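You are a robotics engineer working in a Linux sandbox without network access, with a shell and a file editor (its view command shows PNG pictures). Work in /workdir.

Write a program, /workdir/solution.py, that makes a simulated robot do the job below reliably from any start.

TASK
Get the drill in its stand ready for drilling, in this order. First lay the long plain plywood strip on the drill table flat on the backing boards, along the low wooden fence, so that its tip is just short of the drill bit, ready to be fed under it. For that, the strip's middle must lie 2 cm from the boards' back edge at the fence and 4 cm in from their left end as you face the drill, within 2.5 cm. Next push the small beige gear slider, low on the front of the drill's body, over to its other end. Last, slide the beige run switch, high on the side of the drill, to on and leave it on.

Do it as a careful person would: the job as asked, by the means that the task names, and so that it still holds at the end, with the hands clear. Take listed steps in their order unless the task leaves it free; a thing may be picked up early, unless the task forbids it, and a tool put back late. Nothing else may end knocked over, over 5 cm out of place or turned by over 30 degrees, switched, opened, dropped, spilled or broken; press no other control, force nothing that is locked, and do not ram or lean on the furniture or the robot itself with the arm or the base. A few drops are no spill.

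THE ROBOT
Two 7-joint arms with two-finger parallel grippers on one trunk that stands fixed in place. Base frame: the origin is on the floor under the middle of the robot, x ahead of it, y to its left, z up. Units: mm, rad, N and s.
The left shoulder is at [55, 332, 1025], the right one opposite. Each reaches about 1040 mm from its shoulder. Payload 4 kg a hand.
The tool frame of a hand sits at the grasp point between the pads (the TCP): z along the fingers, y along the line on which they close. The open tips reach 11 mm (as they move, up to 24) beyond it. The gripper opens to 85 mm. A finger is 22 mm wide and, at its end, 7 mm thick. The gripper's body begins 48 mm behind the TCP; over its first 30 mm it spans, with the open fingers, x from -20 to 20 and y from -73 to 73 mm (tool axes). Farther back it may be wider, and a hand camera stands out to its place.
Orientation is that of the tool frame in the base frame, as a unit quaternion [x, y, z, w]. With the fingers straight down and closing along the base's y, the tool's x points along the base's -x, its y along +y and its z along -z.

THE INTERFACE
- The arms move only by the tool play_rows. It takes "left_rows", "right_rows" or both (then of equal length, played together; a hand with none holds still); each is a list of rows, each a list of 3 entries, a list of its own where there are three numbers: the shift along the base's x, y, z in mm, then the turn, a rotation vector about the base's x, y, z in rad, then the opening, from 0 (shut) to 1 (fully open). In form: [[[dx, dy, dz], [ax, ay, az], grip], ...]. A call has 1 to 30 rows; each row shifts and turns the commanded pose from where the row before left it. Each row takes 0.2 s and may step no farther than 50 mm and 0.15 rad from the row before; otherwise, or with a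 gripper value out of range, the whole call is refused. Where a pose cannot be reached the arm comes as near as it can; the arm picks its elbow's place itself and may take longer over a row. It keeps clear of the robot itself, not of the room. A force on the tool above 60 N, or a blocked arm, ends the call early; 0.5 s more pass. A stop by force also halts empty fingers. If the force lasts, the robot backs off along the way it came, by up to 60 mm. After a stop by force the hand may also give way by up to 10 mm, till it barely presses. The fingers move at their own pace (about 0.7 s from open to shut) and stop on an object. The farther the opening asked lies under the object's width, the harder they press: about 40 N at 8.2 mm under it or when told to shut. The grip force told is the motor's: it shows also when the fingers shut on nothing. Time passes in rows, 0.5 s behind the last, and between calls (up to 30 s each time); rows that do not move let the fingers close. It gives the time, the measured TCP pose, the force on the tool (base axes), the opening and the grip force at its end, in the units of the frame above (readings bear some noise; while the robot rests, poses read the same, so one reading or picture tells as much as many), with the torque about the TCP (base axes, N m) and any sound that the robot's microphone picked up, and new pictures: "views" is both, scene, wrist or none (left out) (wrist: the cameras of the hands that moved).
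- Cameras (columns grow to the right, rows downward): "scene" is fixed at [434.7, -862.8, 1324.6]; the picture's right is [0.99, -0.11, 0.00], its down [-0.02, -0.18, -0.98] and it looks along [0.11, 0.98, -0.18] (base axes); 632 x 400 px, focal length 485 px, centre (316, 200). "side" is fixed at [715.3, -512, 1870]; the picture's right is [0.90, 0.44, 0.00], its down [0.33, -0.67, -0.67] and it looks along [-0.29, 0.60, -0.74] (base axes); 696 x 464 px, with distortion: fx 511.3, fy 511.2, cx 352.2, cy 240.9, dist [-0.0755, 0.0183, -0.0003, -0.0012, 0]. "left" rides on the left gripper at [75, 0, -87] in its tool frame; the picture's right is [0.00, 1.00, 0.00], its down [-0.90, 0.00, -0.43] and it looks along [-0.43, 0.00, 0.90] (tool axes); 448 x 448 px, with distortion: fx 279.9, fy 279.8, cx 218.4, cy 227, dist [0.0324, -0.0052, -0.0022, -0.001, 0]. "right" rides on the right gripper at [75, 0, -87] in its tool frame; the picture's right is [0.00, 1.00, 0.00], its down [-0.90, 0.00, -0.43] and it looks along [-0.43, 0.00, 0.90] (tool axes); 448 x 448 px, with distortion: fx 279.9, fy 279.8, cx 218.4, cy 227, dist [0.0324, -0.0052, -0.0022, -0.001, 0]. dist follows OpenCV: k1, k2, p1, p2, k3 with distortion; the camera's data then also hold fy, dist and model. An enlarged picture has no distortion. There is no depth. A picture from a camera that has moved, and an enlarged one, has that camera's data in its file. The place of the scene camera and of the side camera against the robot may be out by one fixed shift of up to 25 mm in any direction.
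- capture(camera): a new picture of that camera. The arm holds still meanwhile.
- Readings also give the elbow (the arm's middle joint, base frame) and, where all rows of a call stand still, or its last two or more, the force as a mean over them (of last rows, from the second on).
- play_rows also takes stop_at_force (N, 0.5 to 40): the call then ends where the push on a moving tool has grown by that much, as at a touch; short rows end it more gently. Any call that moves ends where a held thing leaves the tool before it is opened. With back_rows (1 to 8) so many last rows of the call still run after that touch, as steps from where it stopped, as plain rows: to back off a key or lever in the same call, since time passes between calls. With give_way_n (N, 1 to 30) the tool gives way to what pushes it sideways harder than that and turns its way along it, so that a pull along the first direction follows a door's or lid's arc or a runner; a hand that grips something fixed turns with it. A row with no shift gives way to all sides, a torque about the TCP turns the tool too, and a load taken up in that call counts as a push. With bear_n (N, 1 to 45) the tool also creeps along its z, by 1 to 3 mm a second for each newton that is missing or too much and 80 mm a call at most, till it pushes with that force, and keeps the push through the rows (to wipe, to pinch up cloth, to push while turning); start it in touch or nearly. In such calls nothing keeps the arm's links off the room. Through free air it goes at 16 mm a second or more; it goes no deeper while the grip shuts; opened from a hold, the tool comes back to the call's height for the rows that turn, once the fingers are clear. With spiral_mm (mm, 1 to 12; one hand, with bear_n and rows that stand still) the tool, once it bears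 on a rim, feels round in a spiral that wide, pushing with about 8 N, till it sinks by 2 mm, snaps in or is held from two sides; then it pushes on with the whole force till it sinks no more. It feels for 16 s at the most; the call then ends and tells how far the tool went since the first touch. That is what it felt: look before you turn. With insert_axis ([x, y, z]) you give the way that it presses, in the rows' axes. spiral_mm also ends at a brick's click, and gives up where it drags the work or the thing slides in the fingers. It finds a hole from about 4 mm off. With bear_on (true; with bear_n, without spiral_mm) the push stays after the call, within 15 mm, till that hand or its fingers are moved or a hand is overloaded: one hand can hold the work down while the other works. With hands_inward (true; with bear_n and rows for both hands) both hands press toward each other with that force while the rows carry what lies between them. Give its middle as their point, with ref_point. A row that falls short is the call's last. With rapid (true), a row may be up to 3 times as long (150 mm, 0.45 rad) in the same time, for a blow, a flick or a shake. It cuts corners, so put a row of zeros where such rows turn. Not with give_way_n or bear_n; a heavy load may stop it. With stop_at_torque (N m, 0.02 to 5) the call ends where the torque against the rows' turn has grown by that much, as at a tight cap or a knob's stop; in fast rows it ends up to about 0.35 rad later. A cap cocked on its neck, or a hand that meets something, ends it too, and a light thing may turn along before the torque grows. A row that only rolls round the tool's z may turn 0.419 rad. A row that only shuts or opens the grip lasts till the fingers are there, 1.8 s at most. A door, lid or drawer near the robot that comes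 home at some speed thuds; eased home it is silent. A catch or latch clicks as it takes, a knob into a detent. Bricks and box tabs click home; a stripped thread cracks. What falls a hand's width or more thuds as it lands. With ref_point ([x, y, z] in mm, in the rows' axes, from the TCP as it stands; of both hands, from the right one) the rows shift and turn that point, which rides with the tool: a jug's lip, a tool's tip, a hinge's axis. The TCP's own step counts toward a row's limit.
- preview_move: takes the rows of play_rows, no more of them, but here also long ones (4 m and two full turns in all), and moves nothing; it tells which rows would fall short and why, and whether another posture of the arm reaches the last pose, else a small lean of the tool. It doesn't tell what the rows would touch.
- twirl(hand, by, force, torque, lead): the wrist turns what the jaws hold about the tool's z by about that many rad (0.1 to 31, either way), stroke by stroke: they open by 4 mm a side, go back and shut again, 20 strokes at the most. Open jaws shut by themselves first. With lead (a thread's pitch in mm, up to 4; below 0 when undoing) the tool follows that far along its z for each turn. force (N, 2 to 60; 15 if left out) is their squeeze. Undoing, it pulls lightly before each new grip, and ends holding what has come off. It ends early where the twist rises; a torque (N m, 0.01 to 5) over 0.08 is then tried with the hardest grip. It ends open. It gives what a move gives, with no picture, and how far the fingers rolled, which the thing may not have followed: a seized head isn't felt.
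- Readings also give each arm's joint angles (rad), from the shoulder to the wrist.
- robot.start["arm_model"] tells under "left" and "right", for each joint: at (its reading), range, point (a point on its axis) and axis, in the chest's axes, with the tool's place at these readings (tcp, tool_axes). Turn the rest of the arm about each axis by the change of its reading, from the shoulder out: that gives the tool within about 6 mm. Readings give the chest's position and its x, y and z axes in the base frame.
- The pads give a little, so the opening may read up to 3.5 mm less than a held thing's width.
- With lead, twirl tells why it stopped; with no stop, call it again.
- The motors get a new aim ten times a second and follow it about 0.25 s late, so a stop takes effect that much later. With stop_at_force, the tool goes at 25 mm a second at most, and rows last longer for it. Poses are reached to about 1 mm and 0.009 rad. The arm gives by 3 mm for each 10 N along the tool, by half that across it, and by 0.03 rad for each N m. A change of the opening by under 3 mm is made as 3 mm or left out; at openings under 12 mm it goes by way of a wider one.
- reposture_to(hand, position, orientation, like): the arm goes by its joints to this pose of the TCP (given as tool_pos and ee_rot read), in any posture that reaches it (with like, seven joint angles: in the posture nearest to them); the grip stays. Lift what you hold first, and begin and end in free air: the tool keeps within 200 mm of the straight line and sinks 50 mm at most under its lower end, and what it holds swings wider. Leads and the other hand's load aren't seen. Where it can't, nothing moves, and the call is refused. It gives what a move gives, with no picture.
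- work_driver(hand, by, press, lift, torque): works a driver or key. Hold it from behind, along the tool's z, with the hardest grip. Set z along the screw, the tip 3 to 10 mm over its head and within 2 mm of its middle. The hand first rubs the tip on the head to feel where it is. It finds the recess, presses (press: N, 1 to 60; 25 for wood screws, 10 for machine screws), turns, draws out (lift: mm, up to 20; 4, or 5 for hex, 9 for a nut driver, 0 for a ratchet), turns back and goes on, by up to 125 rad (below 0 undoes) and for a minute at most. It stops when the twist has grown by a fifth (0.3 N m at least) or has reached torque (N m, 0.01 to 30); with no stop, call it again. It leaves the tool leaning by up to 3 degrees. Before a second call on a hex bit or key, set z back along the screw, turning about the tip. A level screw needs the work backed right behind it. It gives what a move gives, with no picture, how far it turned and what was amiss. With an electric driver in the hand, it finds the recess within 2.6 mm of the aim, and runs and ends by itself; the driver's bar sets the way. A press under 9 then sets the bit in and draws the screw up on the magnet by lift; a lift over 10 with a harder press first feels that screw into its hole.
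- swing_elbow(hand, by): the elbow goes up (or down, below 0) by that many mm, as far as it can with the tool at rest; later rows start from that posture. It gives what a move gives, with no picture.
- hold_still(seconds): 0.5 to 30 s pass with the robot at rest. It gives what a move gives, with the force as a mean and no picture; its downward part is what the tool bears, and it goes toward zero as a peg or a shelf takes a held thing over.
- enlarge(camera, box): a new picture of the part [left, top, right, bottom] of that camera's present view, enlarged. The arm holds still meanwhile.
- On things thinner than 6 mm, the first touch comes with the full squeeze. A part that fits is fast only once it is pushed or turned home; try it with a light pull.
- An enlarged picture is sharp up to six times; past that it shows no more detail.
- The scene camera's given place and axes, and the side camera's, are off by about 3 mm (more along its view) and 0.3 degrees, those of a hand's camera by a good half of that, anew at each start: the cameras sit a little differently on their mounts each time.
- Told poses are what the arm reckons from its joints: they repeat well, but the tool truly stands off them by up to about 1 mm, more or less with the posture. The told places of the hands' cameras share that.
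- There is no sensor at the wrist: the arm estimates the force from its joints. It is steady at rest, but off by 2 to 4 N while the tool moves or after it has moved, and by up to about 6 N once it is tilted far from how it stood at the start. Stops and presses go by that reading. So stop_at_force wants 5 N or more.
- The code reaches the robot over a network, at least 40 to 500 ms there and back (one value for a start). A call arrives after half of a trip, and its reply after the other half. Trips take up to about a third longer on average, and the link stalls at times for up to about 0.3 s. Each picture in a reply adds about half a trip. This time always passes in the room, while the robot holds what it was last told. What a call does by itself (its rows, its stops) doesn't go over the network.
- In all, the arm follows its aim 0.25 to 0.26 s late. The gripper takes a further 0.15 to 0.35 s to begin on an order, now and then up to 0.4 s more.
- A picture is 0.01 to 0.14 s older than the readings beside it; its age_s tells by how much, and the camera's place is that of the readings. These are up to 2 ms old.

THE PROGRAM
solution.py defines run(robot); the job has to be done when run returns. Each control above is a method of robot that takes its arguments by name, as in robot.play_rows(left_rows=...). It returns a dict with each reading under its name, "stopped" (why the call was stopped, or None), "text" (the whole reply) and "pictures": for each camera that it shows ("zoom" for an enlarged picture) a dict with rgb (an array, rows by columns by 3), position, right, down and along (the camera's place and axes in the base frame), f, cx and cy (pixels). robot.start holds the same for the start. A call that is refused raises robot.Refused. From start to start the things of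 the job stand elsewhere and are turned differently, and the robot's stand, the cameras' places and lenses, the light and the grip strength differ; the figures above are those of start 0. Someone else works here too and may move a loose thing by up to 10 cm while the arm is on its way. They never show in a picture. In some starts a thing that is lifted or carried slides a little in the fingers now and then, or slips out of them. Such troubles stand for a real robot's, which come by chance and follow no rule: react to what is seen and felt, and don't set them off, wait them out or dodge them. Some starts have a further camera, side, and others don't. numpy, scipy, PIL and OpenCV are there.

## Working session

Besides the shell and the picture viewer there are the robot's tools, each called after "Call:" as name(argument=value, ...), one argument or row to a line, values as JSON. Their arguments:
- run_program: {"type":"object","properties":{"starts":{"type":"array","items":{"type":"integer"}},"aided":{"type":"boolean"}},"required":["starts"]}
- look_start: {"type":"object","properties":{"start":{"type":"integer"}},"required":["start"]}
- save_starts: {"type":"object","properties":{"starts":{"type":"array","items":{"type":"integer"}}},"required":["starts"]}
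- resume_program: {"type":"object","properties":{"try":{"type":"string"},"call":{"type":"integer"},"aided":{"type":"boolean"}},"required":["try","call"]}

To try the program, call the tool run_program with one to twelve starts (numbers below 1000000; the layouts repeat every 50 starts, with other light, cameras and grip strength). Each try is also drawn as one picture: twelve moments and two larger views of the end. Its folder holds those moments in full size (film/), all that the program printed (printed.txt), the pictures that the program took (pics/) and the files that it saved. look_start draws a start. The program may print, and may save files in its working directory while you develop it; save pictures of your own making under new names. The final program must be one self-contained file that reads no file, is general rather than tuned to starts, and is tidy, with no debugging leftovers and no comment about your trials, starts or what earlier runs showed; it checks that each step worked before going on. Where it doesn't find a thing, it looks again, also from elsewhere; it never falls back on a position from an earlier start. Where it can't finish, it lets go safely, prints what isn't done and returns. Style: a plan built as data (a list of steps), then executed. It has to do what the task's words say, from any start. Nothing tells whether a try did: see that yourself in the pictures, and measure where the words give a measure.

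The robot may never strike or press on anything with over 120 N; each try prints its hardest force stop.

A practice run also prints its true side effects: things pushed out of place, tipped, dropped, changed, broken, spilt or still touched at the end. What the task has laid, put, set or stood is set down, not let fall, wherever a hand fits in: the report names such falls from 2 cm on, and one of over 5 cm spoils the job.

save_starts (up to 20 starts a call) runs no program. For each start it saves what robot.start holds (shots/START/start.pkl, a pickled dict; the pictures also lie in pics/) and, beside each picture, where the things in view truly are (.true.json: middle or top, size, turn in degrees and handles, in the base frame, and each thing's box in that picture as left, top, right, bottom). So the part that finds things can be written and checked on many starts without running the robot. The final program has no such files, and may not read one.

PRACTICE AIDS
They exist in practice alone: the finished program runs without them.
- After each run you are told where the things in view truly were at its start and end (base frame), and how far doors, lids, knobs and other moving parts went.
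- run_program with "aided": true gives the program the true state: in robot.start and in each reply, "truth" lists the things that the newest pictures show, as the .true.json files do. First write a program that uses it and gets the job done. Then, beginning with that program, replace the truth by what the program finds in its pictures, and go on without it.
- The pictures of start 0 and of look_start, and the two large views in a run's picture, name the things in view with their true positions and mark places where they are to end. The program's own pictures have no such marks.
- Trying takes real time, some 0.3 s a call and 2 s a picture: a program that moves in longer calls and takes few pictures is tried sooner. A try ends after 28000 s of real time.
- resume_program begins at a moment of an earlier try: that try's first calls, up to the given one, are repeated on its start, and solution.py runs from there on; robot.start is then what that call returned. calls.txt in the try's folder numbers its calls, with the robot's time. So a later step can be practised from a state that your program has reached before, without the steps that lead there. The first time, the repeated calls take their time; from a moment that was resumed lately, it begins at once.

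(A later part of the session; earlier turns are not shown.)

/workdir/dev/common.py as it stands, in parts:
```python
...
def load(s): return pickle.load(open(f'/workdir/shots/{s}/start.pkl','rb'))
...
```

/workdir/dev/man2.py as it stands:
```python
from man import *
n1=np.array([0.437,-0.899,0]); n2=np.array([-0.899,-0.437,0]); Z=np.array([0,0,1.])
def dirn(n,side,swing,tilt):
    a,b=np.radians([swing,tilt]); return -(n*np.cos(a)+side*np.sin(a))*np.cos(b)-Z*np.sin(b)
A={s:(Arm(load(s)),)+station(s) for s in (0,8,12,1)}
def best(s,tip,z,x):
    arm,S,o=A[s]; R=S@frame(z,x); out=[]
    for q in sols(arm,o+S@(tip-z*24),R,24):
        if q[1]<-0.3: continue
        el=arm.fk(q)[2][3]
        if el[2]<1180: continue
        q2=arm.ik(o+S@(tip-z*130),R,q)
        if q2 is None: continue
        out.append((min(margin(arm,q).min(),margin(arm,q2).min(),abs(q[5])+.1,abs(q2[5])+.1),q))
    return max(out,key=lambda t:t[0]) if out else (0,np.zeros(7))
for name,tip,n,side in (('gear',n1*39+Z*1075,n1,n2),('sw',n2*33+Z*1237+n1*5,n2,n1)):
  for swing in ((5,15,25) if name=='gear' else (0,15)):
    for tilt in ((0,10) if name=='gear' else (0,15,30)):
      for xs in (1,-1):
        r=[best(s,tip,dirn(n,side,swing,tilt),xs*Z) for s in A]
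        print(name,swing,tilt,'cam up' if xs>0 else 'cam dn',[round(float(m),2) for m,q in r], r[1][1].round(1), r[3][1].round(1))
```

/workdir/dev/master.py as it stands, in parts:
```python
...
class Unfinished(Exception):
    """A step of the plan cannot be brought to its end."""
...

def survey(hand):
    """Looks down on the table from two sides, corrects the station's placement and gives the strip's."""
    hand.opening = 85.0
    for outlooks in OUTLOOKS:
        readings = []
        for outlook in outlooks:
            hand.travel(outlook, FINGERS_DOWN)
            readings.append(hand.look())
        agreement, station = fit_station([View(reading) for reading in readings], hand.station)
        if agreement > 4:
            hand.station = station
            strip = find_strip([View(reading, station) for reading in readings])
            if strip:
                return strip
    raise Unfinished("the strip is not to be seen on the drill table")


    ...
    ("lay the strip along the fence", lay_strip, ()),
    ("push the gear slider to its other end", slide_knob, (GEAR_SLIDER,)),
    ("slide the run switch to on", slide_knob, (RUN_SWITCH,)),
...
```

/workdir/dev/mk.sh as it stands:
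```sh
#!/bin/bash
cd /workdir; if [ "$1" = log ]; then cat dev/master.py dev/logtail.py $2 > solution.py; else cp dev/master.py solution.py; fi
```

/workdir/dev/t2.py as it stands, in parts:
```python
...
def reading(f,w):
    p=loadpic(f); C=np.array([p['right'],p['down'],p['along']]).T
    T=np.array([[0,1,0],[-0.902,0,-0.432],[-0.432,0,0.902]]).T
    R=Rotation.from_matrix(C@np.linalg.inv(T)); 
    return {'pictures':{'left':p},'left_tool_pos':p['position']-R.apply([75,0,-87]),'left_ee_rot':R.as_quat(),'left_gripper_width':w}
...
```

Call:
run_program(
  starts=[41],
)

```text
start 41: the program ran to its end; ended at 73 s after 38 calls; force stops 0; side effects: none; picture: runs/013_start41/film.png
truly, at the start (base frame, mm): plywood strip middle [600.0, 190.0, 850.0], turned -57.0 degrees; support board middle [597.0, 289.0, 834.0], turned -57.0 degrees; gear slider middle [741.0, 84.0, 1091.0], slid to -0.0 (shut 0.0, open 22.0); clear case lid middle [188.0, 696.0, 1015.0], turned to 0.0 degrees (shut 0.0, open 120.0); wooden roller middle [40.0, 510.0, 910.0], turned -31.0 degrees; wooden roller middle [80.0, 575.0, 910.0], turned -21.0 degrees
truly, at the end (base frame, mm): plywood strip middle [607.0, 352.0, 850.0], turned -57.0 degrees; support board middle [597.0, 289.0, 834.0], turned -57.0 degrees; gear slider middle [741.0, 84.0, 1091.0], slid to -0.0 (shut 0.0, open 22.0); chuck sleeve middle [763.0, 120.0, 990.0], turned to 0.0 degrees (shut 0.0, open 180.0); electric drill middle [789.0, 163.0, 1120.0], slid to -0.0 (shut 0.0, open 48.0); drill bit middle [763.0, 120.0, 920.0], turned -90.0 degrees; drill trigger middle [798.0, 179.0, 1243.0], slid to -0.0 (shut 0.0, open 7.0); clamp trigger middle [861.0, 39.0, 999.0], turned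 to -0.0 degrees (shut 0.0, open 14.0); backing board middle [732.0, 83.0, 834.0], turned -57.0 degrees; bar clamp middle [870.0, 45.0, 898.0], turned -57.0 degrees; orange clamp lever middle [822.0, 257.0, 1104.0], turned to -0.0 degrees (shut 0.0, open 80.0); stop block middle [815.0, 48.0, 863.0], turned -57.0 degrees; clamp jaw middle [873.0, 47.0, 934.0], slid to 50.2 (shut 0.0, open 100.0); feed lever middle [926.0, 159.0, 1098.0], turned to -0.0 degrees (shut 0.0, open 100.0); drill fence middle [818.0, 159.0, 852.0], slid to 0.0 (shut 0.0, open 20.0); drill carriage middle [909.0, 245.0, 1035.0], slid to -0.0 (shut 0.0, open 27.0)
truly, parts that move: gear slider slides from 0 (shut) to 22 (open) mm: -0 at the start, -0 to -0 on the way, -0 at the end; clear case lid turns from 0 (shut) to 120 (open) degrees: 0 at the start, 0 to 0 on the way, 0 at the end; electric drill slides from 0 (shut) to 48 (open) mm: -0 at the start, -0 to -0 on the way, -0 at the end; orange clamp lever turns from 0 (shut) to 80 (open) degrees: -0 at the start, -0 to -0 on the way, -0 at the end; drill trigger slides from 0 (shut) to 7 (open) mm: -0 at the start, -0 to -0 on the way, -0 at the end; boom crank turns from 0 (shut) to 280 (open) degrees: -0 at the start, -0 to -0 on the way, -0 at the end; chuck sleeve turns from 0 (shut) to 180 (open) degrees: 0 at the start, 0 to 0 on the way, 0 at the end; drill chuck turns from 0 (shut) to 360 (open) degrees: 0 at the start, 0 to 0 on the way, 0 at the end
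Not done (the arm has no safe posture for it): push the gear slider to its other end; slide the run switch to on.
```

```bash
cd /workdir; grep -v '^ move' runs/013_start41/log.txt | tail -20; tail -3 runs/013_start41/log.txt; tail -8 runs/013_start41/calls.txt | cut -c1-300
```

```text
near (-148.0 -99.5 -0.20) 0.58 0.00
near (-148.0 -99.5 -0.50) 0.55 0.00
station 5.8 (762.2 121.4 -56.59)
strip (-280.0 -4.0 0.20) 0.70 0.40
postures 22 from [ 0.302  0.117  0.56   1.607 -0.065  1.435 -1.89 ]
REFUSED [ 1.33  1.1   0.7   0.82  0.86  1.55 -1.76] it found no way there; nothing moved
postures 18 from [ 1.157  0.826  0.63   0.944  0.515  1.759 -1.885]
REFUSED [ 1.32  1.04  0.79  0.83  0.64  1.62 -1.76] it found no way there; nothing moved
postures 21 from [ 1.239  0.942  0.716  0.86   0.569  1.717 -1.812]
REFUSED [ 1.29  1.01  0.77  0.83  0.61  1.66 -1.77] it found no way there; nothing moved
postures 21 from [ 1.239  0.942  0.716  0.86   0.569  1.717 -1.812]
REFUSED [ 1.3   1.02  0.82  0.83  0.57  1.66 -1.75] it found no way there; nothing moved
postures 21 from [ 1.239  0.942  0.716  0.86   0.569  1.717 -1.812]
REFUSED [ 1.31  1.03  0.85  0.82  0.54  1.65 -1.73] it found no way there; nothing moved
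postures 21 from [ 1.239  0.942  0.716  0.86   0.569  1.717 -1.812]
REFUSED [ 1.25  1.    0.63  0.82  0.73  1.71 -1.81] it found no way there; nothing moved
postures 21 from [ 1.239  0.942  0.716  0.86   0.569  1.717 -1.812]
REFUSED [ 1.31  1.04  0.89  0.81  0.5   1.66 -1.71] it found no way there; nothing moved
postures 21 from [ 1.239  0.942  0.716  0.86   0.569  1.717 -1.812]
REFUSED [ 1.31  1.06  0.94  0.78  0.46  1.67 -1.68] it found no way there; nothing moved
postures 21 from [ 1.239  0.942  0.716  0.86   0.569  1.717 -1.812]
REFUSED [ 1.31  1.06  0.94  0.78  0.46  1.67 -1.68] it found no way there; nothing moved
 move [ -18.3 -284.5 1146.3] err [-21.1  39.3 -20.2] g None short F [ 1.6 -0.5 -2.2] w 85.1 t 72.8 left hand out of reach, approached as far as the arm can: row 3 (row 3: the arm would meet the other arm; short by 9.0 mm and 0.0 rad)
23 56.0 s play_rows
24 56.8 s play_rows
25 58.4 s play_rows
26 59.3 s play_rows
27 63.6 s reposture_to
28 65.6 s reposture_to
29 67.4 s reposture_to
30 72.8 s play_rows
```

View /workdir/runs/013_start41/film.png

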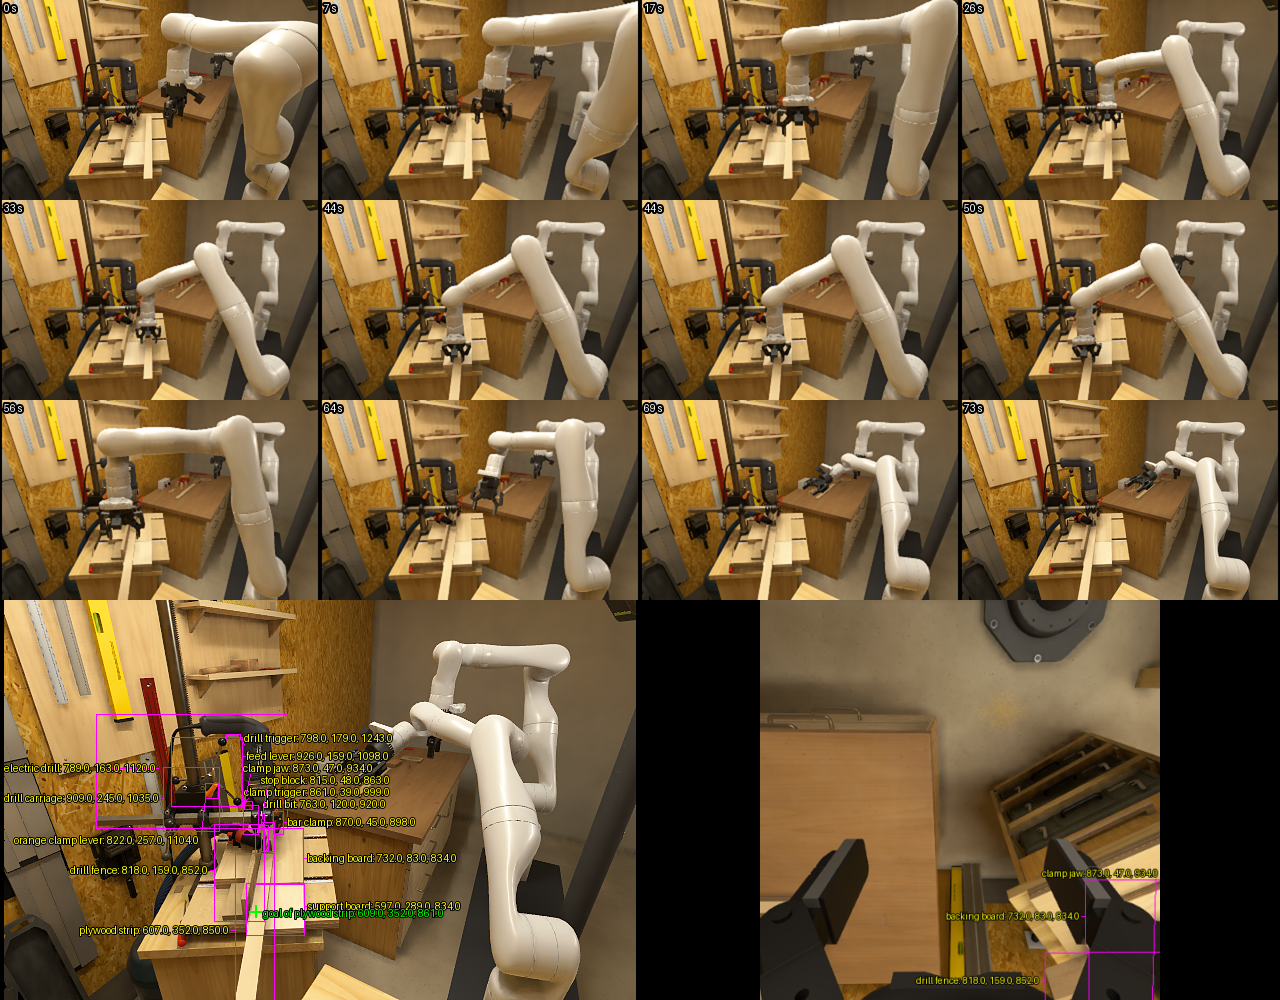

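```bash
cd /workdir; grep -n "right" dev/p1.py dev/man2.py dev/p2.py dev/explib.py | head; cd dev; python - <<'E'
import common as C, numpy as np
for s in range(0,40,3):
    st=C.load(s); print(s, st['right_tool_pos'], st['right_elbow'], st['right_joint angles'], st['left_tool_pos'], st['chest position'])
E
```

```text
dev/p1.py:10:# (one end, other end, height): the brighter side lies to the left of the way from one end to the other.
dev/p1.py:13:    ((222.5, -205.3), (222.5, -50), TABLE_Z),        # table: right
dev/p1.py:19:    ((124.5, -205), (124.5, -125), TABLE_Z),         # right track: slot
dev/p1.py:63:        self.axes = np.array([picture[key] for key in ("right", "down", "along")]) @ frame.axes
dev/p1.py:107:    """Evenly spaced points on the edges, and at each the direction toward its brighter side."""
dev/p1.py:153:    """How far along each normal the picture steps most from dark to bright, and how strongly."""
dev/explib.py:18:            if not l.startswith(('left_','right_','chest','clock','left joints')): print('   >',l)
0 [374.2, -334.5, 1129.2] [105.0, -171.9, 1412.1] [-1.913, -0.386, -1.332, 1.567, -0.375, 1.662, -2.574] [373.8, 335.3, 1129.5] [-0.2, 0.0, 1024.7]
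3 [373.9, -334.8, 1129.4] [105.0, -172.0, 1411.9] [-1.915, -0.386, -1.33, 1.569, -0.377, 1.66, -2.574] [373.5, 335.1, 1129.1] [-0.1, 0.0, 1024.8]
6 [374.0, -335.4, 1129.6] [105.9, -173.0, 1412.8] [-1.915, -0.384, -1.332, 1.567, -0.375, 1.662, -2.576] [373.4, 335.7, 1129.0] [-0.2, 0.0, 1024.9]
9 [374.1, -335.3, 1129.5] [105.8, -172.8, 1412.9] [-1.915, -0.384, -1.332, 1.569, -0.375, 1.66, -2.576] [373.8, 335.2, 1129.8] [0.2, -0.1, 1024.8]
12 [373.6, -335.3, 1129.5] [105.9, -498.0, 1407.9] [-1.227, 0.44, -1.775, 1.567, 0.433, 1.66, 2.615] [373.6, 335.3, 1129.5] [-0.0, -0.0, 1024.9]
15 [373.7, -335.5, 1129.4] [106.1, -498.0, 1408.1] [-1.227, 0.44, -1.775, 1.567, 0.433, 1.66, 2.615] [373.5, 335.6, 1129.7] [-0.0, -0.0, 1024.9]
18 [373.2, -335.3, 1129.2] [193.0, -574.1, 1340.9] [2.039, -0.733, 1.047, 1.62, 0.653, 1.874, 2.238] [373.6, 335.6, 1129.3] [0.0, 0.1, 1024.9]
21 [373.6, -335.3, 1129.2] [106.0, -498.1, 1408.0] [-1.227, 0.44, -1.775, 1.567, 0.433, 1.66, 2.615] [374.0, 334.5, 1129.6] [0.0, -0.0, 1025.0]
24 [374.0, -335.5, 1129.2] [106.2, -171.8, 1412.1] [-1.915, -0.386, -1.332, 1.567, -0.375, 1.66, -2.574] [373.9, 336.1, 1130.0] [-0.1, -0.2, 1024.8]
27 [373.8, -335.5, 1129.3] [106.0, -173.2, 1412.9] [-1.915, -0.384, -1.332, 1.569, -0.375, 1.66, -2.576] [374.0, 334.9, 1129.4] [-0.1, -0.2, 1024.7]
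30 [373.5, -335.3, 1129.5] [106.1, -498.0, 1408.1] [-1.227, 0.44, -1.775, 1.567, 0.433, 1.66, 2.615] [373.7, 335.4, 1129.0] [-0.2, 0.2, 1024.8]
33 [373.6, -335.2, 1129.3] [105.9, -498.2, 1408.1] [-1.229, 0.44, -1.775, 1.567, 0.433, 1.66, 2.615] [373.8, 335.2, 1129.4] [0.1, 0.1, 1024.6]
36 [373.7, -335.4, 1129.3] [106.2, -497.9, 1407.8] [-1.227, 0.44, -1.775, 1.567, 0.433, 1.66, 2.615] [373.6, 335.3, 1129.4] [-0.1, -0.1, 1024.7]
39 [373.8, -336.0, 1129.7] [106.0, -173.3, 1413.0] [-1.916, -0.382, -1.33, 1.567, -0.377, 1.662, -2.578] [373.7, 335.3, 1129.0] [-0.1, 0.0, 1024.9]
```

```bash
cd /workdir; ls shots/1/pics shots/8/pics shots/12/pics| grep png; python - <<'E'
import cv2,numpy as np,glob
ims=[]
for s in (0,1,2,12):
    r=[cv2.resize(cv2.imread(f'shots/{s}/pics/000_{c}.png'),(sz,330)) for c,sz in(('scene',520),('right',330))]
    ims.append(np.hstack(r))
cv2.imwrite('dev/a.png',np.vstack([np.hstack(ims[:2]),np.hstack(ims[2:])]))
import json
for s in (0,1,2,12): print(json.load(open(f'shots/{s}/pics/000_scene.json'))['position'])
E
```

```text
000_left.png
000_right.png
000_scene.png
000_side.png
000_left.png
000_right.png
000_scene.png
000_side.png
000_left.png
000_right.png
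000_scene.png
000_side.png
[434.7, -862.8, 1324.6]
[926.7, -546.3, 1353.2]
[728.2, -625.9, 1477.7]
[433.2, -792.9, 1523.9]
```

View /workdir/dev/a.png

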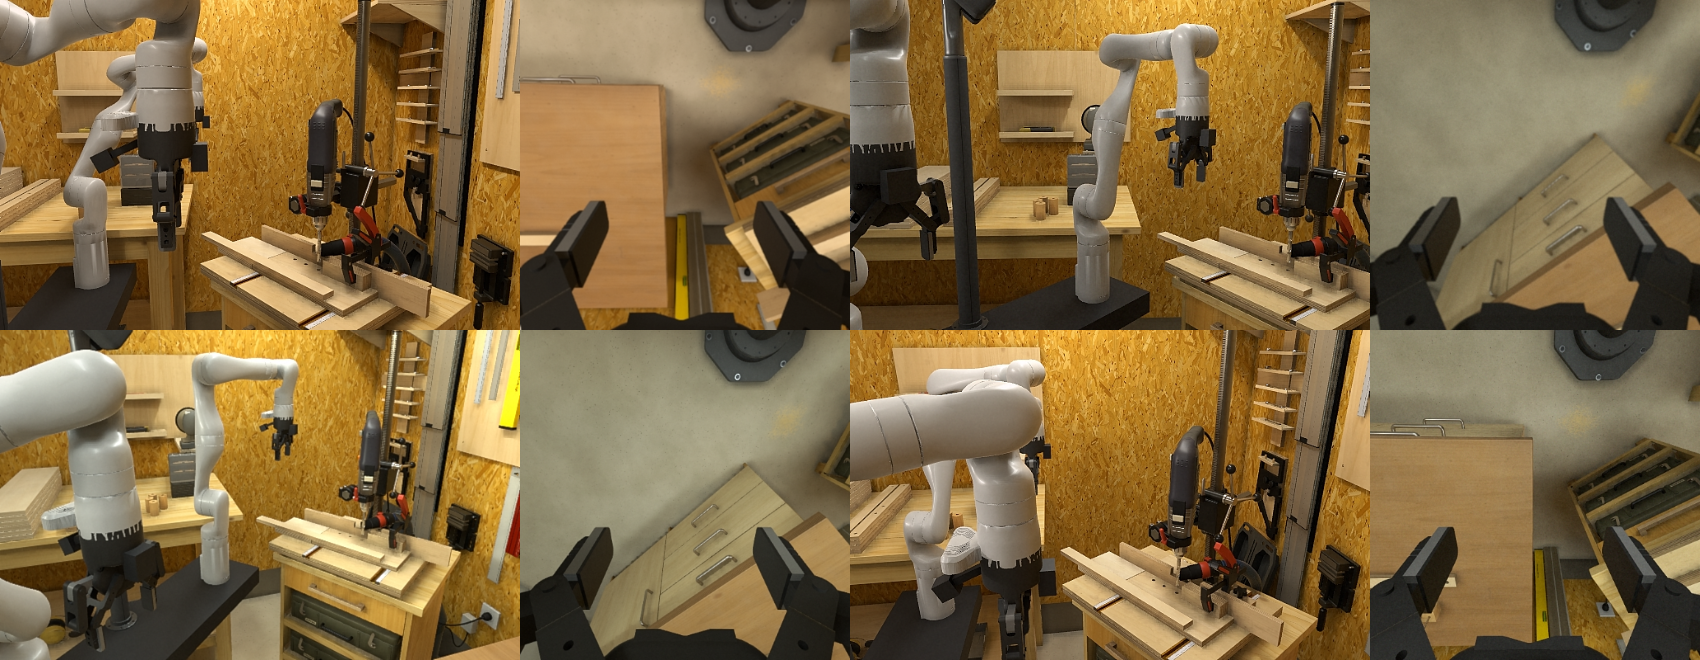

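```bash
cd /workdir/dev; python - <<'E'
s=open('master.py').read()
s=s.replace('''def survey(hand):''','''def park_idle_arm(hand):
    """Swings the right arm outward about its shoulder, since the left wrist needs its place before the drill."""
    shoulder = np.add(hand.robot.start["arm_model"]["right"]["point"][0], hand.reading["chest position"])
    pivot = shoulder - hand.reading["right_tool_pos"]
    hand.reading = hand.robot.play_rows(right_rows=[[[0, 0, 0], [0, 0, -0.1], 1]] * 9, ref_point=pivot.tolist())
    if hand.reading["stopped"]:
        raise Unfinished(hand.reading["stopped"])


def survey(hand):''')
s=s.replace('''    ("push the gear slider''','''    ("swing the idle arm aside", park_idle_arm, ()),
    ("push the gear slider''')
open('master.py','w').write(s)
E
python -c "
import common as C; print(C.load(8)['arm_model']['right']['point'])"; ./mk.sh log
```

```text
[[60.0, -330.0, -128.4], [54.9, -331.8, 0.0], [79.1, -418.4, 190.3], [106.1, -497.9, 383.3], [282.5, -388.7, 404.5], [373.6, -335.5, 413.9], [373.5, -335.4, 246.5]]
```

Call:
run_program(
  starts=[41],
)

```text
start 41: the program ran to its end; ended at 129 s after 61 calls; force stops 0; side effects: none; picture: runs/014_start41/film.png
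truly, at the start (base frame, mm): plywood strip middle [600.0, 190.0, 850.0], turned -57.0 degrees; support board middle [597.0, 289.0, 834.0], turned -57.0 degrees; gear slider middle [741.0, 84.0, 1091.0], slid to -0.0 (shut 0.0, open 22.0); clear case lid middle [188.0, 696.0, 1015.0], turned to 0.0 degrees (shut 0.0, open 120.0); wooden roller middle [40.0, 510.0, 910.0], turned -31.0 degrees; wooden roller middle [80.0, 575.0, 910.0], turned -21.0 degrees
truly, at the end (base frame, mm): plywood strip middle [606.0, 352.0, 850.0], turned -56.0 degrees; support board middle [597.0, 289.0, 834.0], turned -57.0 degrees; gear slider middle [741.0, 84.0, 1113.0], slid to 22.0 (shut 0.0, open 22.0); drill run switch middle [744.0, 159.0, 1236.0], slid to 16.0 (shut 0.0, open 16.0); drill trigger middle [798.0, 179.0, 1243.0], slid to -0.0 (shut 0.0, open 7.0); electric drill middle [789.0, 163.0, 1120.0], slid to -0.0 (shut 0.0, open 48.0); orange clamp lever middle [822.0, 257.0, 1104.0], turned to -0.0 degrees (shut 0.0, open 80.0); chuck sleeve middle [763.0, 120.0, 990.0], turned to 0.0 degrees (shut 0.0, open 180.0); feed lever middle [926.0, 159.0, 1098.0], turned to -0.0 degrees (shut 0.0, open 100.0); drill carriage middle [909.0, 245.0, 1035.0], slid to -0.0 (shut 0.0, open 27.0); drill bit middle [763.0, 120.0, 920.0], turned -90.0 degrees; clamp trigger middle [861.0, 39.0, 999.0], turned to -0.0 degrees (shut 0.0, open 14.0)
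truly, parts that move: gear slider slides from 0 (shut) to 22 (open) mm: -0 at the start, -0 to 22 on the way, 22 at the end; clear case lid turns from 0 (shut) to 120 (open) degrees: 0 at the start, 0 to 0 on the way, 0 at the end; electric drill slides from 0 (shut) to 48 (open) mm: -0 at the start, -0 to -0 on the way, -0 at the end; orange clamp lever turns from 0 (shut) to 80 (open) degrees: -0 at the start, -0 to -0 on the way, -0 at the end; drill trigger slides from 0 (shut) to 7 (open) mm: -0 at the start, -0 to -0 on the way, -0 at the end; boom crank turns from 0 (shut) to 280 (open) degrees: -0 at the start, -0 to -0 on the way, -0 at the end; chuck sleeve turns from 0 (shut) to 180 (open) degrees: 0 at the start, 0 to 0 on the way, 0 at the end; drill chuck turns from 0 (shut) to 360 (open) degrees: 0 at the start, 0 to 0 on the way, 0 at the end
Done: the strip lies along the fence, the gear slider is at its other end and the drill is on.
```

```bash
cd /workdir; awk '/^strip \(-2/{f=1} f' runs/014_start41/log.txt | cut -c1-200
```

```text
strip (-281.0 -4.5 0.40) 0.72 0.40
postures 21 from [ 0.3    0.115  0.557  1.609 -0.061  1.435 -1.887]
swing [1.33, 1.103, 0.698, 0.824, 0.866, 1.555, -1.765] 69.1
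 move [  46.2 -203.2 1117.2] err [ 0.3  0.1 -0.2] g None ok F [ 1.5 -1.1 -1.1] w 0.0 t 72.5
knob [1.5 2.5]
 move [  35.6  -95.3 1087.6] err [ 0.4  0.  -0.3] g None ok F [-0.4  0.6 -0.6] w 0.0 t 75.4
 move [  26.9  -77.4 1087.6] err [-0.5  0.4  1. ] g 8 ok F [-1.1  0.6 -0.9] w 0.0 t 77.2
 move [  19.4  -62.1 1087.6] err [ 2.9 -6.8 -0. ] g 6 stopped in row 14 (left hand): the force on the tool changed by as much as  F [ 0.   0.2 -0.4] w 0.0 t 80.8
 move [  24.9  -73.2 1087.6] err [-0.3  0.9 -0.7] g None ok F [-0.6  1.5 -1.3] w 0.0 t 81.9
 move [  24.9  -73.2 1070.6] err [ 0.  -0.5  0.9] g 8 ok F [ 0.1  0.1 -2.5] w 0.0 t 83.5
 move [  20.1  -63.3 1070.6] err [ 0.2  1.5 -0.4] g 6 ok F [ 0.3 -1.  -1.9] w 0.0 t 85.8
 move [  20.1  -63.3 1102.6] err [-0.4 -0.8 -7.1] g 12 stopped in row 22 (left hand): the force on the tool changed by as much as  F [-0.6 -1.5 -3.7] w 0.0 t 91.2 heard: click
 move [  20.5  -66.  1087.5] err [0.3 0.5 0.6] g None ok F [ 0.4 -1.1 -1.4] w 0.0 t 92.5
 move [  33.9  -92.4 1088.1] err [-0.3 -0.5 -0.6] g None ok F [ 0.9  0.1 -0.5] w 0.0 t 93.9
 move [  46.2 -203.2 1117.2] err [-0.5  0.1  0.1] g None ok F [-1.1 -0.1 -0.8] w 0.0 t 95.4
knob [23.5  2.5]
postures 32 from [ 1.293  1.084  0.717  0.892  0.866  1.468 -1.791]
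swing [0.963, -0.183, 0.976, 1.592, -0.599, 0.763, -2.283] 104.2
 move [-176.6  -68.1 1310.8] err [-0.5 -0.1  0.8] g None ok F [-0.7  0.1  1.4] w 0.0 t 106.1
knob [-1.5  0. ]
 move [ -90.4  -36.7 1240.9] err [ 0.4  0.4 -0.7] g None ok F [-1.8  1.3  1.2] w 0.0 t 109.0
 move [ -72.4  -28.  1240.9] err [-0.4 -0.6 -0.8] g 8 ok F [-0.6 -0.1  0.9] w 0.0 t 110.6
 move [ -57.2  -20.6 1240.9] err [-4.4 -2.8  0.8] g 6 stopped in row 14 (left hand): the force on the tool changed by as much as  F [-2.5  0.2  1.3] w 0.0 t 114.2
 move [ -66.3  -25.  1240.9] err [ 0.9 -0.4 -0.7] g None ok F [-1.2  1.   1.3] w 0.0 t 115.3
 move [ -58.8  -40.5 1240.9] err [-0.7  0.7  1.2] g 8 ok F [-0.7 -0.2  1.1] w 0.0 t 116.7
 move [ -48.9  -35.7 1240.9] err [ 0.4 -0.1 -1. ] g 6 ok F [-0.9  0.7  0.6] w 0.0 t 119.0
 move [ -60.2  -12.3 1240.9] err [ 0.3 -1.6  0.6] g 12 ok F [-0.6 -3.8  0.6] w 0.0 t 123.3 heard: click
 move [ -58.3  -22.  1241.5] err [-0.5  1.8  0.4] g None ok F [-0.8  0.6  0.4] w 0.0 t 124.6
 move [ -85.7  -33.3 1241.9] err [-0.8  0.3 -0.6] g None ok F [-0.4 -0.4  0.1] w 0.0 t 126.1
 move [-176.6  -68.1 1310.8] err [ 0.5 -0.4  1.1] g None ok F [-0.2  0.6  2.1] w 0.0 t 127.5
knob [13.5  0.5]
```

View /workdir/runs/014_start41/film.png

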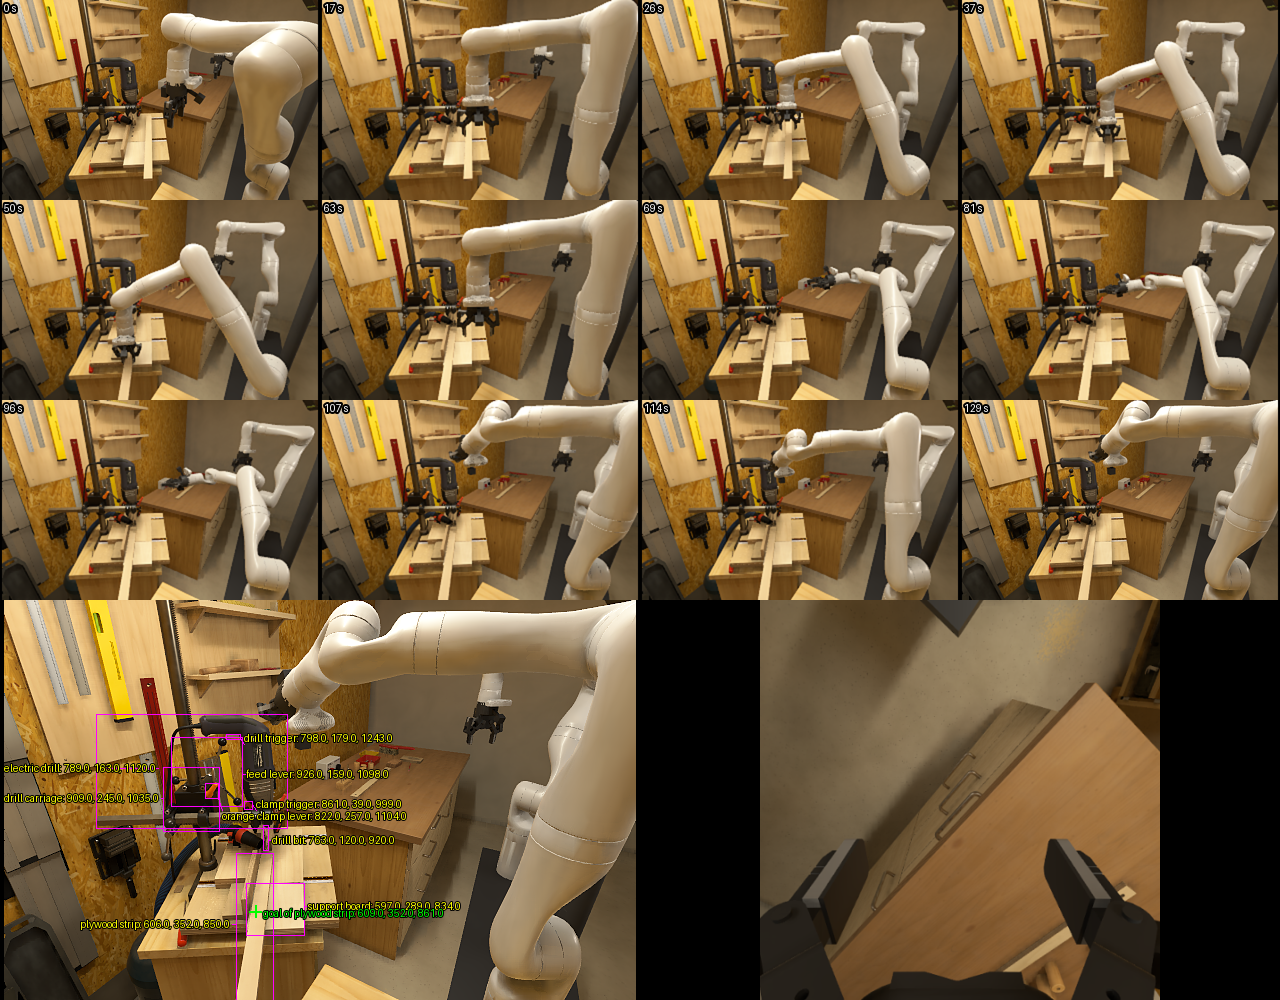

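Call:
run_program(
  starts=[42,43,44,45,46,47],
)

```text
start 42: the program ran to its end; ended at 125 s after 61 calls; force stops 0; side effects: none; picture: runs/015_start42/film.png
truly, at the start (base frame, mm): plywood strip middle [600.0, 190.0, 850.0], turned -57.0 degrees; support board middle [597.0, 289.0, 834.0], turned -57.0 degrees; gear slider middle [741.0, 84.0, 1091.0], slid to -0.0 (shut 0.0, open 22.0); drill run switch middle [735.0, 146.0, 1236.0], slid to 0.0 (shut 0.0, open 16.0); wooden roller middle [80.0, 575.0, 910.0], turned -21.0 degrees; electric drill middle [789.0, 163.0, 1120.0], slid to -0.0 (shut 0.0, open 48.0)
truly, at the end (base frame, mm): plywood strip middle [607.0, 354.0, 850.0], turned -57.0 degrees; support board middle [597.0, 289.0, 834.0], turned -57.0 degrees; gear slider middle [741.0, 84.0, 1113.0], slid to 22.0 (shut 0.0, open 22.0); drill run switch middle [744.0, 159.0, 1236.0], slid to 16.0 (shut 0.0, open 16.0); drill trigger middle [798.0, 179.0, 1243.0], slid to -0.0 (shut 0.0, open 7.0); electric drill middle [789.0, 163.0, 1120.0], slid to -0.0 (shut 0.0, open 48.0); orange clamp lever middle [822.0, 257.0, 1104.0], turned to -0.0 degrees (shut 0.0, open 80.0); chuck sleeve middle [763.0, 120.0, 990.0], turned to 0.0 degrees (shut 0.0, open 180.0); drill chuck middle [763.0, 120.0, 981.0], turned to 0.0 degrees (shut 0.0, open 360.0); feed lever middle [926.0, 159.0, 1098.0], turned to -0.0 degrees (shut 0.0, open 100.0); drill carriage middle [909.0, 245.0, 1035.0], slid to -0.0 (shut 0.0, open 27.0); drill bit middle [763.0, 120.0, 920.0], turned -90.0 degrees; clamp trigger middle [861.0, 39.0, 999.0], turned to -0.0 degrees (shut 0.0, open 14.0)
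truly, parts that move: gear slider slides from 0 (shut) to 22 (open) mm: -0 at the start, -0 to 22 on the way, 22 at the end; drill run switch slides from 0 (shut) to 16 (open) mm: 0 at the start, 0 to 16 on the way, 16 at the end; electric drill slides from 0 (shut) to 48 (open) mm: -0 at the start, -0 to -0 on the way, -0 at the end; orange clamp lever turns from 0 (shut) to 80 (open) degrees: -0 at the start, -0 to -0 on the way, -0 at the end; drill trigger slides from 0 (shut) to 7 (open) mm: -0 at the start, -0 to -0 on the way, -0 at the end; boom crank turns from 0 (shut) to 280 (open) degrees: -0 at the start, -0 to -0 on the way, -0 at the end; chuck sleeve turns from 0 (shut) to 180 (open) degrees: 0 at the start, 0 to 0 on the way, 0 at the end; drill chuck turns from 0 (shut) to 360 (open) degrees: 0 at the start, 0 to 0 on the way, 0 at the end
Done: the strip lies along the fence, the gear slider is at its other end and the drill is on.

start 43: the program ran to its end; ended at 115 s after 61 calls; force stops 0; side effects: none; picture: runs/015_start43/film.png
truly, at the start (base frame, mm): plywood strip middle [600.0, 190.0, 850.0], turned -57.0 degrees; support board middle [597.0, 289.0, 834.0], turned -57.0 degrees; gear slider middle [741.0, 84.0, 1091.0], slid to -0.0 (shut 0.0, open 22.0); drill run switch middle [735.0, 146.0, 1236.0], slid to 0.0 (shut 0.0, open 16.0); clear case lid middle [188.0, 696.0, 1015.0], turned to 0.0 degrees (shut 0.0, open 120.0); electric drill middle [789.0, 163.0, 1120.0], slid to -0.0 (shut 0.0, open 48.0)
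truly, at the end (base frame, mm): plywood strip middle [607.0, 354.0, 850.0], turned -57.0 degrees; support board middle [597.0, 289.0, 834.0], turned -57.0 degrees; gear slider middle [741.0, 84.0, 1113.0], slid to 22.0 (shut 0.0, open 22.0); drill run switch middle [744.0, 159.0, 1236.0], slid to 16.0 (shut 0.0, open 16.0); drill trigger middle [798.0, 179.0, 1243.0], slid to -0.0 (shut 0.0, open 7.0); electric drill middle [789.0, 163.0, 1120.0], slid to -0.0 (shut 0.0, open 48.0); orange clamp lever middle [822.0, 257.0, 1104.0], turned to -0.0 degrees (shut 0.0, open 80.0); chuck sleeve middle [763.0, 120.0, 990.0], turned to 0.0 degrees (shut 0.0, open 180.0); drill chuck middle [763.0, 120.0, 981.0], turned to 0.0 degrees (shut 0.0, open 360.0); feed lever middle [926.0, 159.0, 1098.0], turned to -0.0 degrees (shut 0.0, open 100.0); drill carriage middle [909.0, 245.0, 1035.0], slid to -0.0 (shut 0.0, open 27.0); drill bit middle [763.0, 120.0, 920.0], turned -90.0 degrees; clamp trigger middle [861.0, 39.0, 999.0], turned to -0.0 degrees (shut 0.0, open 14.0)
truly, parts that move: gear slider slides from 0 (shut) to 22 (open) mm: -0 at the start, -0 to 22 on the way, 22 at the end; drill run switch slides from 0 (shut) to 16 (open) mm: 0 at the start, 0 to 16 on the way, 16 at the end; clear case lid turns from 0 (shut) to 120 (open) degrees: 0 at the start, 0 to 0 on the way, 0 at the end; electric drill slides from 0 (shut) to 48 (open) mm: -0 at the start, -0 to -0 on the way, -0 at the end; orange clamp lever turns from 0 (shut) to 80 (open) degrees: -0 at the start, -0 to -0 on the way, -0 at the end; drill trigger slides from 0 (shut) to 7 (open) mm: -0 at the start, -0 to -0 on the way, -0 at the end; boom crank turns from 0 (shut) to 280 (open) degrees: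 -0 at the start, -0 to -0 on the way, -0 at the end; chuck sleeve turns from 0 (shut) to 180 (open) degrees: 0 at the start, 0 to 0 on the way, 0 at the end
Done: the strip lies along the fence, the gear slider is at its other end and the drill is on.

start 44: the program ran to its end; ended at 117 s after 63 calls; force stops 0; side effects: none; picture: runs/015_start44/film.png
truly, at the start (base frame, mm): plywood strip middle [600.0, 190.0, 850.0], turned -57.0 degrees; support board middle [597.0, 289.0, 834.0], turned -57.0 degrees; gear slider middle [741.0, 84.0, 1091.0], slid to -0.0 (shut 0.0, open 22.0); drill run switch middle [735.0, 146.0, 1236.0], slid to 0.0 (shut 0.0, open 16.0); clear case lid middle [188.0, 696.0, 1015.0], turned to 0.0 degrees (shut 0.0, open 120.0); electric drill middle [789.0, 163.0, 1120.0], slid to -0.0 (shut 0.0, open 48.0)
truly, at the end (base frame, mm): plywood strip middle [607.0, 351.0, 850.0], turned -56.0 degrees; support board middle [597.0, 289.0, 834.0], turned -57.0 degrees; gear slider middle [741.0, 84.0, 1113.0], slid to 22.0 (shut 0.0, open 22.0); drill run switch middle [744.0, 159.0, 1236.0], slid to 16.0 (shut 0.0, open 16.0); drill trigger middle [798.0, 179.0, 1243.0], slid to -0.0 (shut 0.0, open 7.0); electric drill middle [789.0, 163.0, 1120.0], slid to -0.0 (shut 0.0, open 48.0); orange clamp lever middle [822.0, 257.0, 1104.0], turned to -0.0 degrees (shut 0.0, open 80.0); chuck sleeve middle [763.0, 120.0, 990.0], turned to 0.0 degrees (shut 0.0, open 180.0); drill chuck middle [763.0, 120.0, 981.0], turned to 0.0 degrees (shut 0.0, open 360.0); feed lever middle [926.0, 159.0, 1098.0], turned to -0.0 degrees (shut 0.0, open 100.0); drill carriage middle [909.0, 245.0, 1035.0], slid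 to -0.0 (shut 0.0, open 27.0); drill bit middle [763.0, 120.0, 920.0], turned -90.0 degrees; clamp trigger middle [861.0, 39.0, 999.0], turned to -0.0 degrees (shut 0.0, open 14.0)
truly, parts that move: gear slider slides from 0 (shut) to 22 (open) mm: -0 at the start, -0 to 22 on the way, 22 at the end; drill run switch slides from 0 (shut) to 16 (open) mm: 0 at the start, 0 to 16 on the way, 16 at the end; clear case lid turns from 0 (shut) to 120 (open) degrees: 0 at the start, 0 to 0 on the way, 0 at the end; electric drill slides from 0 (shut) to 48 (open) mm: -0 at the start, -0 to -0 on the way, -0 at the end; drill trigger slides from 0 (shut) to 7 (open) mm: -0 at the start, -0 to -0 on the way, -0 at the end; orange clamp lever turns from 0 (shut) to 80 (open) degrees: -0 at the start, -0 to -0 on the way, -0 at the end; boom crank turns from 0 (shut) to 280 (open) degrees: -0 at the start, -0 to -0 on the way, -0 at the end; chuck sleeve turns from 0 (shut) to 180 (open) degrees: 0 at the start, 0 to 0 on the way, 0 at the end
Done: the strip lies along the fence, the gear slider is at its other end and the drill is on.

start 45: the program ran to its end; ended at 116 s after 61 calls; force stops 0; side effects: none; picture: runs/015_start45/film.png
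truly, at the start (base frame, mm): plywood strip middle [325.0, 594.0, 850.0], turned -12.0 degrees; support board middle [253.0, 662.0, 834.0], turned -12.0 degrees; gear slider middle [500.0, 619.0, 1091.0], slid to -0.0 (shut 0.0, open 22.0); drill run switch middle [452.0, 658.0, 1236.0], slid to 0.0 (shut 0.0, open 16.0); chuck sleeve middle [490.0, 660.0, 990.0], turned to 0.0 degrees (shut 0.0, open 180.0); drill chuck middle [490.0, 660.0, 981.0], turned to 0.0 degrees (shut 0.0, open 360.0); electric drill middle [478.0, 709.0, 1120.0], slid to -0.0 (shut 0.0, open 48.0); drill bit middle [490.0, 660.0, 920.0], turned -45.0 degrees; drill trigger middle [473.0, 727.0, 1243.0], slid to -0.0 (shut 0.0, open 7.0); backing board middle [494.0, 611.0, 834.0], turned -12.0 degrees; clamp trigger middle [617.0, 672.0, 999.0], turned to -0.0 degrees (shut 0.0, open 14.0); bar clamp middle [619.0, 683.0, 898.0], turned -12.0 degrees
truly, at the end (base frame, mm): plywood strip middle [216.0, 715.0, 850.0], turned -12.0 degrees; support board middle [253.0, 662.0, 834.0], turned -12.0 degrees; gear slider middle [500.0, 619.0, 1113.0], slid to 22.0 (shut 0.0, open 22.0); drill run switch middle [448.0, 674.0, 1236.0], slid to 16.0 (shut 0.0, open 16.0); drill trigger middle [473.0, 727.0, 1243.0], slid to -0.0 (shut 0.0, open 7.0); electric drill middle [478.0, 709.0, 1120.0], slid to -0.0 (shut 0.0, open 48.0); orange clamp lever middle [435.0, 799.0, 1104.0], turned to -0.0 degrees (shut 0.0, open 80.0); chuck sleeve middle [490.0, 660.0, 990.0], turned to 0.0 degrees (shut 0.0, open 180.0); drill chuck middle [490.0, 660.0, 981.0], turned to 0.0 degrees (shut 0.0, open 360.0); feed lever middle [577.0, 803.0, 1098.0], turned to -0.0 degrees (shut 0.0, open 100.0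); drill carriage middle [504.0, 851.0, 1035.0], slid to -0.0 (shut 0.0, open 27.0); drill bit middle [490.0, 660.0, 920.0], turned -45.0 degrees; clamp trigger middle [617.0, 672.0, 999.0], turned to -0.0 degrees (shut 0.0, open 14.0)
truly, parts that move: gear slider slides from 0 (shut) to 22 (open) mm: -0 at the start, -0 to 22 on the way, 22 at the end; drill run switch slides from 0 (shut) to 16 (open) mm: 0 at the start, 0 to 16 on the way, 16 at the end; chuck sleeve turns from 0 (shut) to 180 (open) degrees: 0 at the start, 0 to 0 on the way, 0 at the end; drill chuck turns from 0 (shut) to 360 (open) degrees: 0 at the start, 0 to 0 on the way, 0 at the end; electric drill slides from 0 (shut) to 48 (open) mm: -0 at the start, -0 to -0 on the way, -0 at the end; drill trigger slides from 0 (shut) to 7 (open) mm: -0 at the start, -0 to -0 on the way, -0 at the end; clamp trigger turns from 0 (shut) to 14 (open) degrees: -0 at the start, -0 to -0 on the way, -0 at the end; orange clamp lever turns from 0 (shut) to 80 (open) degrees: -0 at the start, -0 to -0 on the way, -0 at the end
Done: the strip lies along the fence, the gear slider is at its other end and the drill is on.

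start 46: the program ran to its end; ended at 124 s after 61 calls; force stops 0; side effects: none; picture: runs/015_start46/film.png
truly, at the start (base frame, mm): plywood strip middle [600.0, 190.0, 850.0], turned -57.0 degrees; support board middle [597.0, 289.0, 834.0], turned -57.0 degrees; gear slider middle [741.0, 84.0, 1091.0], slid to -0.0 (shut 0.0, open 22.0); drill run switch middle [735.0, 146.0, 1236.0], slid to 0.0 (shut 0.0, open 16.0); dowel pin middle [214.0, 708.0, 1038.0], turned 0.0 degrees; clear case lid middle [188.0, 696.0, 1015.0], turned to 0.0 degrees (shut 0.0, open 120.0); dowel pin middle [214.0, 708.0, 998.0], turned 0.0 degrees; wooden roller middle [40.0, 510.0, 910.0], turned -31.0 degrees; wooden roller middle [80.0, 575.0, 910.0], turned -21.0 degrees; dowel pin middle [188.0, 723.0, 1038.0], turned 0.0 degrees; dowel pin middle [162.0, 707.0, 998.0], turned 0.0 degrees; dowel pin middle [188.0, 723.0, 998.0], turned 0.0 degrees; electric drill middle [789.0, 163.0, 1120.0], slid to -0.0 (shut 0.0, open 48.0)
truly, at the end (base frame, mm): plywood strip middle [608.0, 352.0, 850.0], turned -57.0 degrees; support board middle [597.0, 289.0, 834.0], turned -57.0 degrees; gear slider middle [741.0, 84.0, 1113.0], slid to 22.0 (shut 0.0, open 22.0); drill run switch middle [744.0, 159.0, 1236.0], slid to 16.0 (shut 0.0, open 16.0); drill trigger middle [798.0, 179.0, 1243.0], slid to -0.0 (shut 0.0, open 7.0); electric drill middle [789.0, 163.0, 1120.0], slid to -0.0 (shut 0.0, open 48.0); orange clamp lever middle [822.0, 257.0, 1104.0], turned to -0.0 degrees (shut 0.0, open 80.0); chuck sleeve middle [763.0, 120.0, 990.0], turned to 0.0 degrees (shut 0.0, open 180.0); feed lever middle [926.0, 159.0, 1098.0], turned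 to -0.0 degrees (shut 0.0, open 100.0); drill carriage middle [909.0, 245.0, 1035.0], slid to -0.0 (shut 0.0, open 27.0); drill bit middle [763.0, 120.0, 920.0], turned -90.0 degrees; clamp trigger middle [861.0, 39.0, 999.0], turned to -0.0 degrees (shut 0.0, open 14.0)
truly, parts that move: gear slider slides from 0 (shut) to 22 (open) mm: -0 at the start, -0 to 22 on the way, 22 at the end; drill run switch slides from 0 (shut) to 16 (open) mm: 0 at the start, 0 to 16 on the way, 16 at the end; clear case lid turns from 0 (shut) to 120 (open) degrees: 0 at the start, 0 to 0 on the way, 0 at the end; electric drill slides from 0 (shut) to 48 (open) mm: -0 at the start, -0 to -0 on the way, -0 at the end; sander switch slides from 0 (shut) to 12 (open) mm: 0 at the start, 0 to 0 on the way, 0 at the end; orange clamp lever turns from 0 (shut) to 80 (open) degrees: -0 at the start, -0 to -0 on the way, -0 at the end; chuck sleeve turns from 0 (shut) to 180 (open) degrees: 0 at the start, 0 to 0 on the way, 0 at the end; drill fence slides from 0 (shut) to 20 (open) mm: 0 at the start, 0 to 0 on the way, 0 at the end
Done: the strip lies along the fence, the gear slider is at its other end and the drill is on.

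start 47: the program ran to its end; ended at 115 s after 61 calls; force stops 0; side effects: none; picture: runs/015_start47/film.png
truly, at the start (base frame, mm): plywood strip middle [600.0, 190.0, 850.0], turned -57.0 degrees; support board middle [597.0, 289.0, 834.0], turned -57.0 degrees; gear slider middle [741.0, 84.0, 1091.0], slid to -0.0 (shut 0.0, open 22.0); drill run switch middle [735.0, 146.0, 1236.0], slid to 0.0 (shut 0.0, open 16.0); dowel pin middle [214.0, 708.0, 1038.0], turned 0.0 degrees; clear case lid middle [188.0, 696.0, 1015.0], turned to 0.0 degrees (shut 0.0, open 120.0); dowel pin middle [214.0, 708.0, 998.0], turned 0.0 degrees; wooden roller middle [40.0, 510.0, 910.0], turned -31.0 degrees; dowel pin middle [162.0, 707.0, 1038.0], turned 0.0 degrees; wooden roller middle [80.0, 575.0, 910.0], turned -21.0 degrees; dowel pin middle [188.0, 723.0, 1038.0], turned 0.0 degrees; dowel pin middle [162.0, 707.0, 998.0], turned 0.0 degrees; dowel pin middle [188.0, 723.0, 998.0], turned 0.0 degrees; electric drill middle [789.0, 163.0, 1120.0], slid to -0.0 (shut 0.0, open 48.0)
truly, at the end (base frame, mm): plywood strip middle [610.0, 353.0, 850.0], turned -57.0 degrees; support board middle [597.0, 289.0, 834.0], turned -57.0 degrees; gear slider middle [741.0, 84.0, 1113.0], slid to 22.0 (shut 0.0, open 22.0); drill run switch middle [744.0, 159.0, 1236.0], slid to 16.0 (shut 0.0, open 16.0); drill trigger middle [798.0, 179.0, 1243.0], slid to -0.0 (shut 0.0, open 7.0); electric drill middle [789.0, 163.0, 1120.0], slid to -0.0 (shut 0.0, open 48.0); orange clamp lever middle [822.0, 257.0, 1104.0], turned to -0.0 degrees (shut 0.0, open 80.0); chuck sleeve middle [763.0, 120.0, 990.0], turned to 0.0 degrees (shut 0.0, open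 180.0); feed lever middle [926.0, 159.0, 1098.0], turned to -0.0 degrees (shut 0.0, open 100.0); drill carriage middle [909.0, 245.0, 1035.0], slid to -0.0 (shut 0.0, open 27.0); drill bit middle [763.0, 120.0, 920.0], turned -90.0 degrees; clamp trigger middle [861.0, 39.0, 999.0], turned to -0.0 degrees (shut 0.0, open 14.0)
truly, parts that move: gear slider slides from 0 (shut) to 22 (open) mm: -0 at the start, -0 to 22 on the way, 22 at the end; drill run switch slides from 0 (shut) to 16 (open) mm: 0 at the start, 0 to 16 on the way, 16 at the end; clear case lid turns from 0 (shut) to 120 (open) degrees: 0 at the start, 0 to 0 on the way, 0 at the end; electric drill slides from 0 (shut) to 48 (open) mm: -0 at the start, -0 to -0 on the way, -0 at the end; sander switch slides from 0 (shut) to 12 (open) mm: 0 at the start, 0 to 0 on the way, 0 at the end; orange clamp lever turns from 0 (shut) to 80 (open) degrees: -0 at the start, -0 to -0 on the way, -0 at the end; chuck sleeve turns from 0 (shut) to 180 (open) degrees: 0 at the start, 0 to 0 on the way, 0 at the end; drill fence slides from 0 (shut) to 20 (open) mm: 0 at the start, 0 to 0 on the way, 0 at the end
Done: the strip lies along the fence, the gear slider is at its other end and the drill is on.
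```

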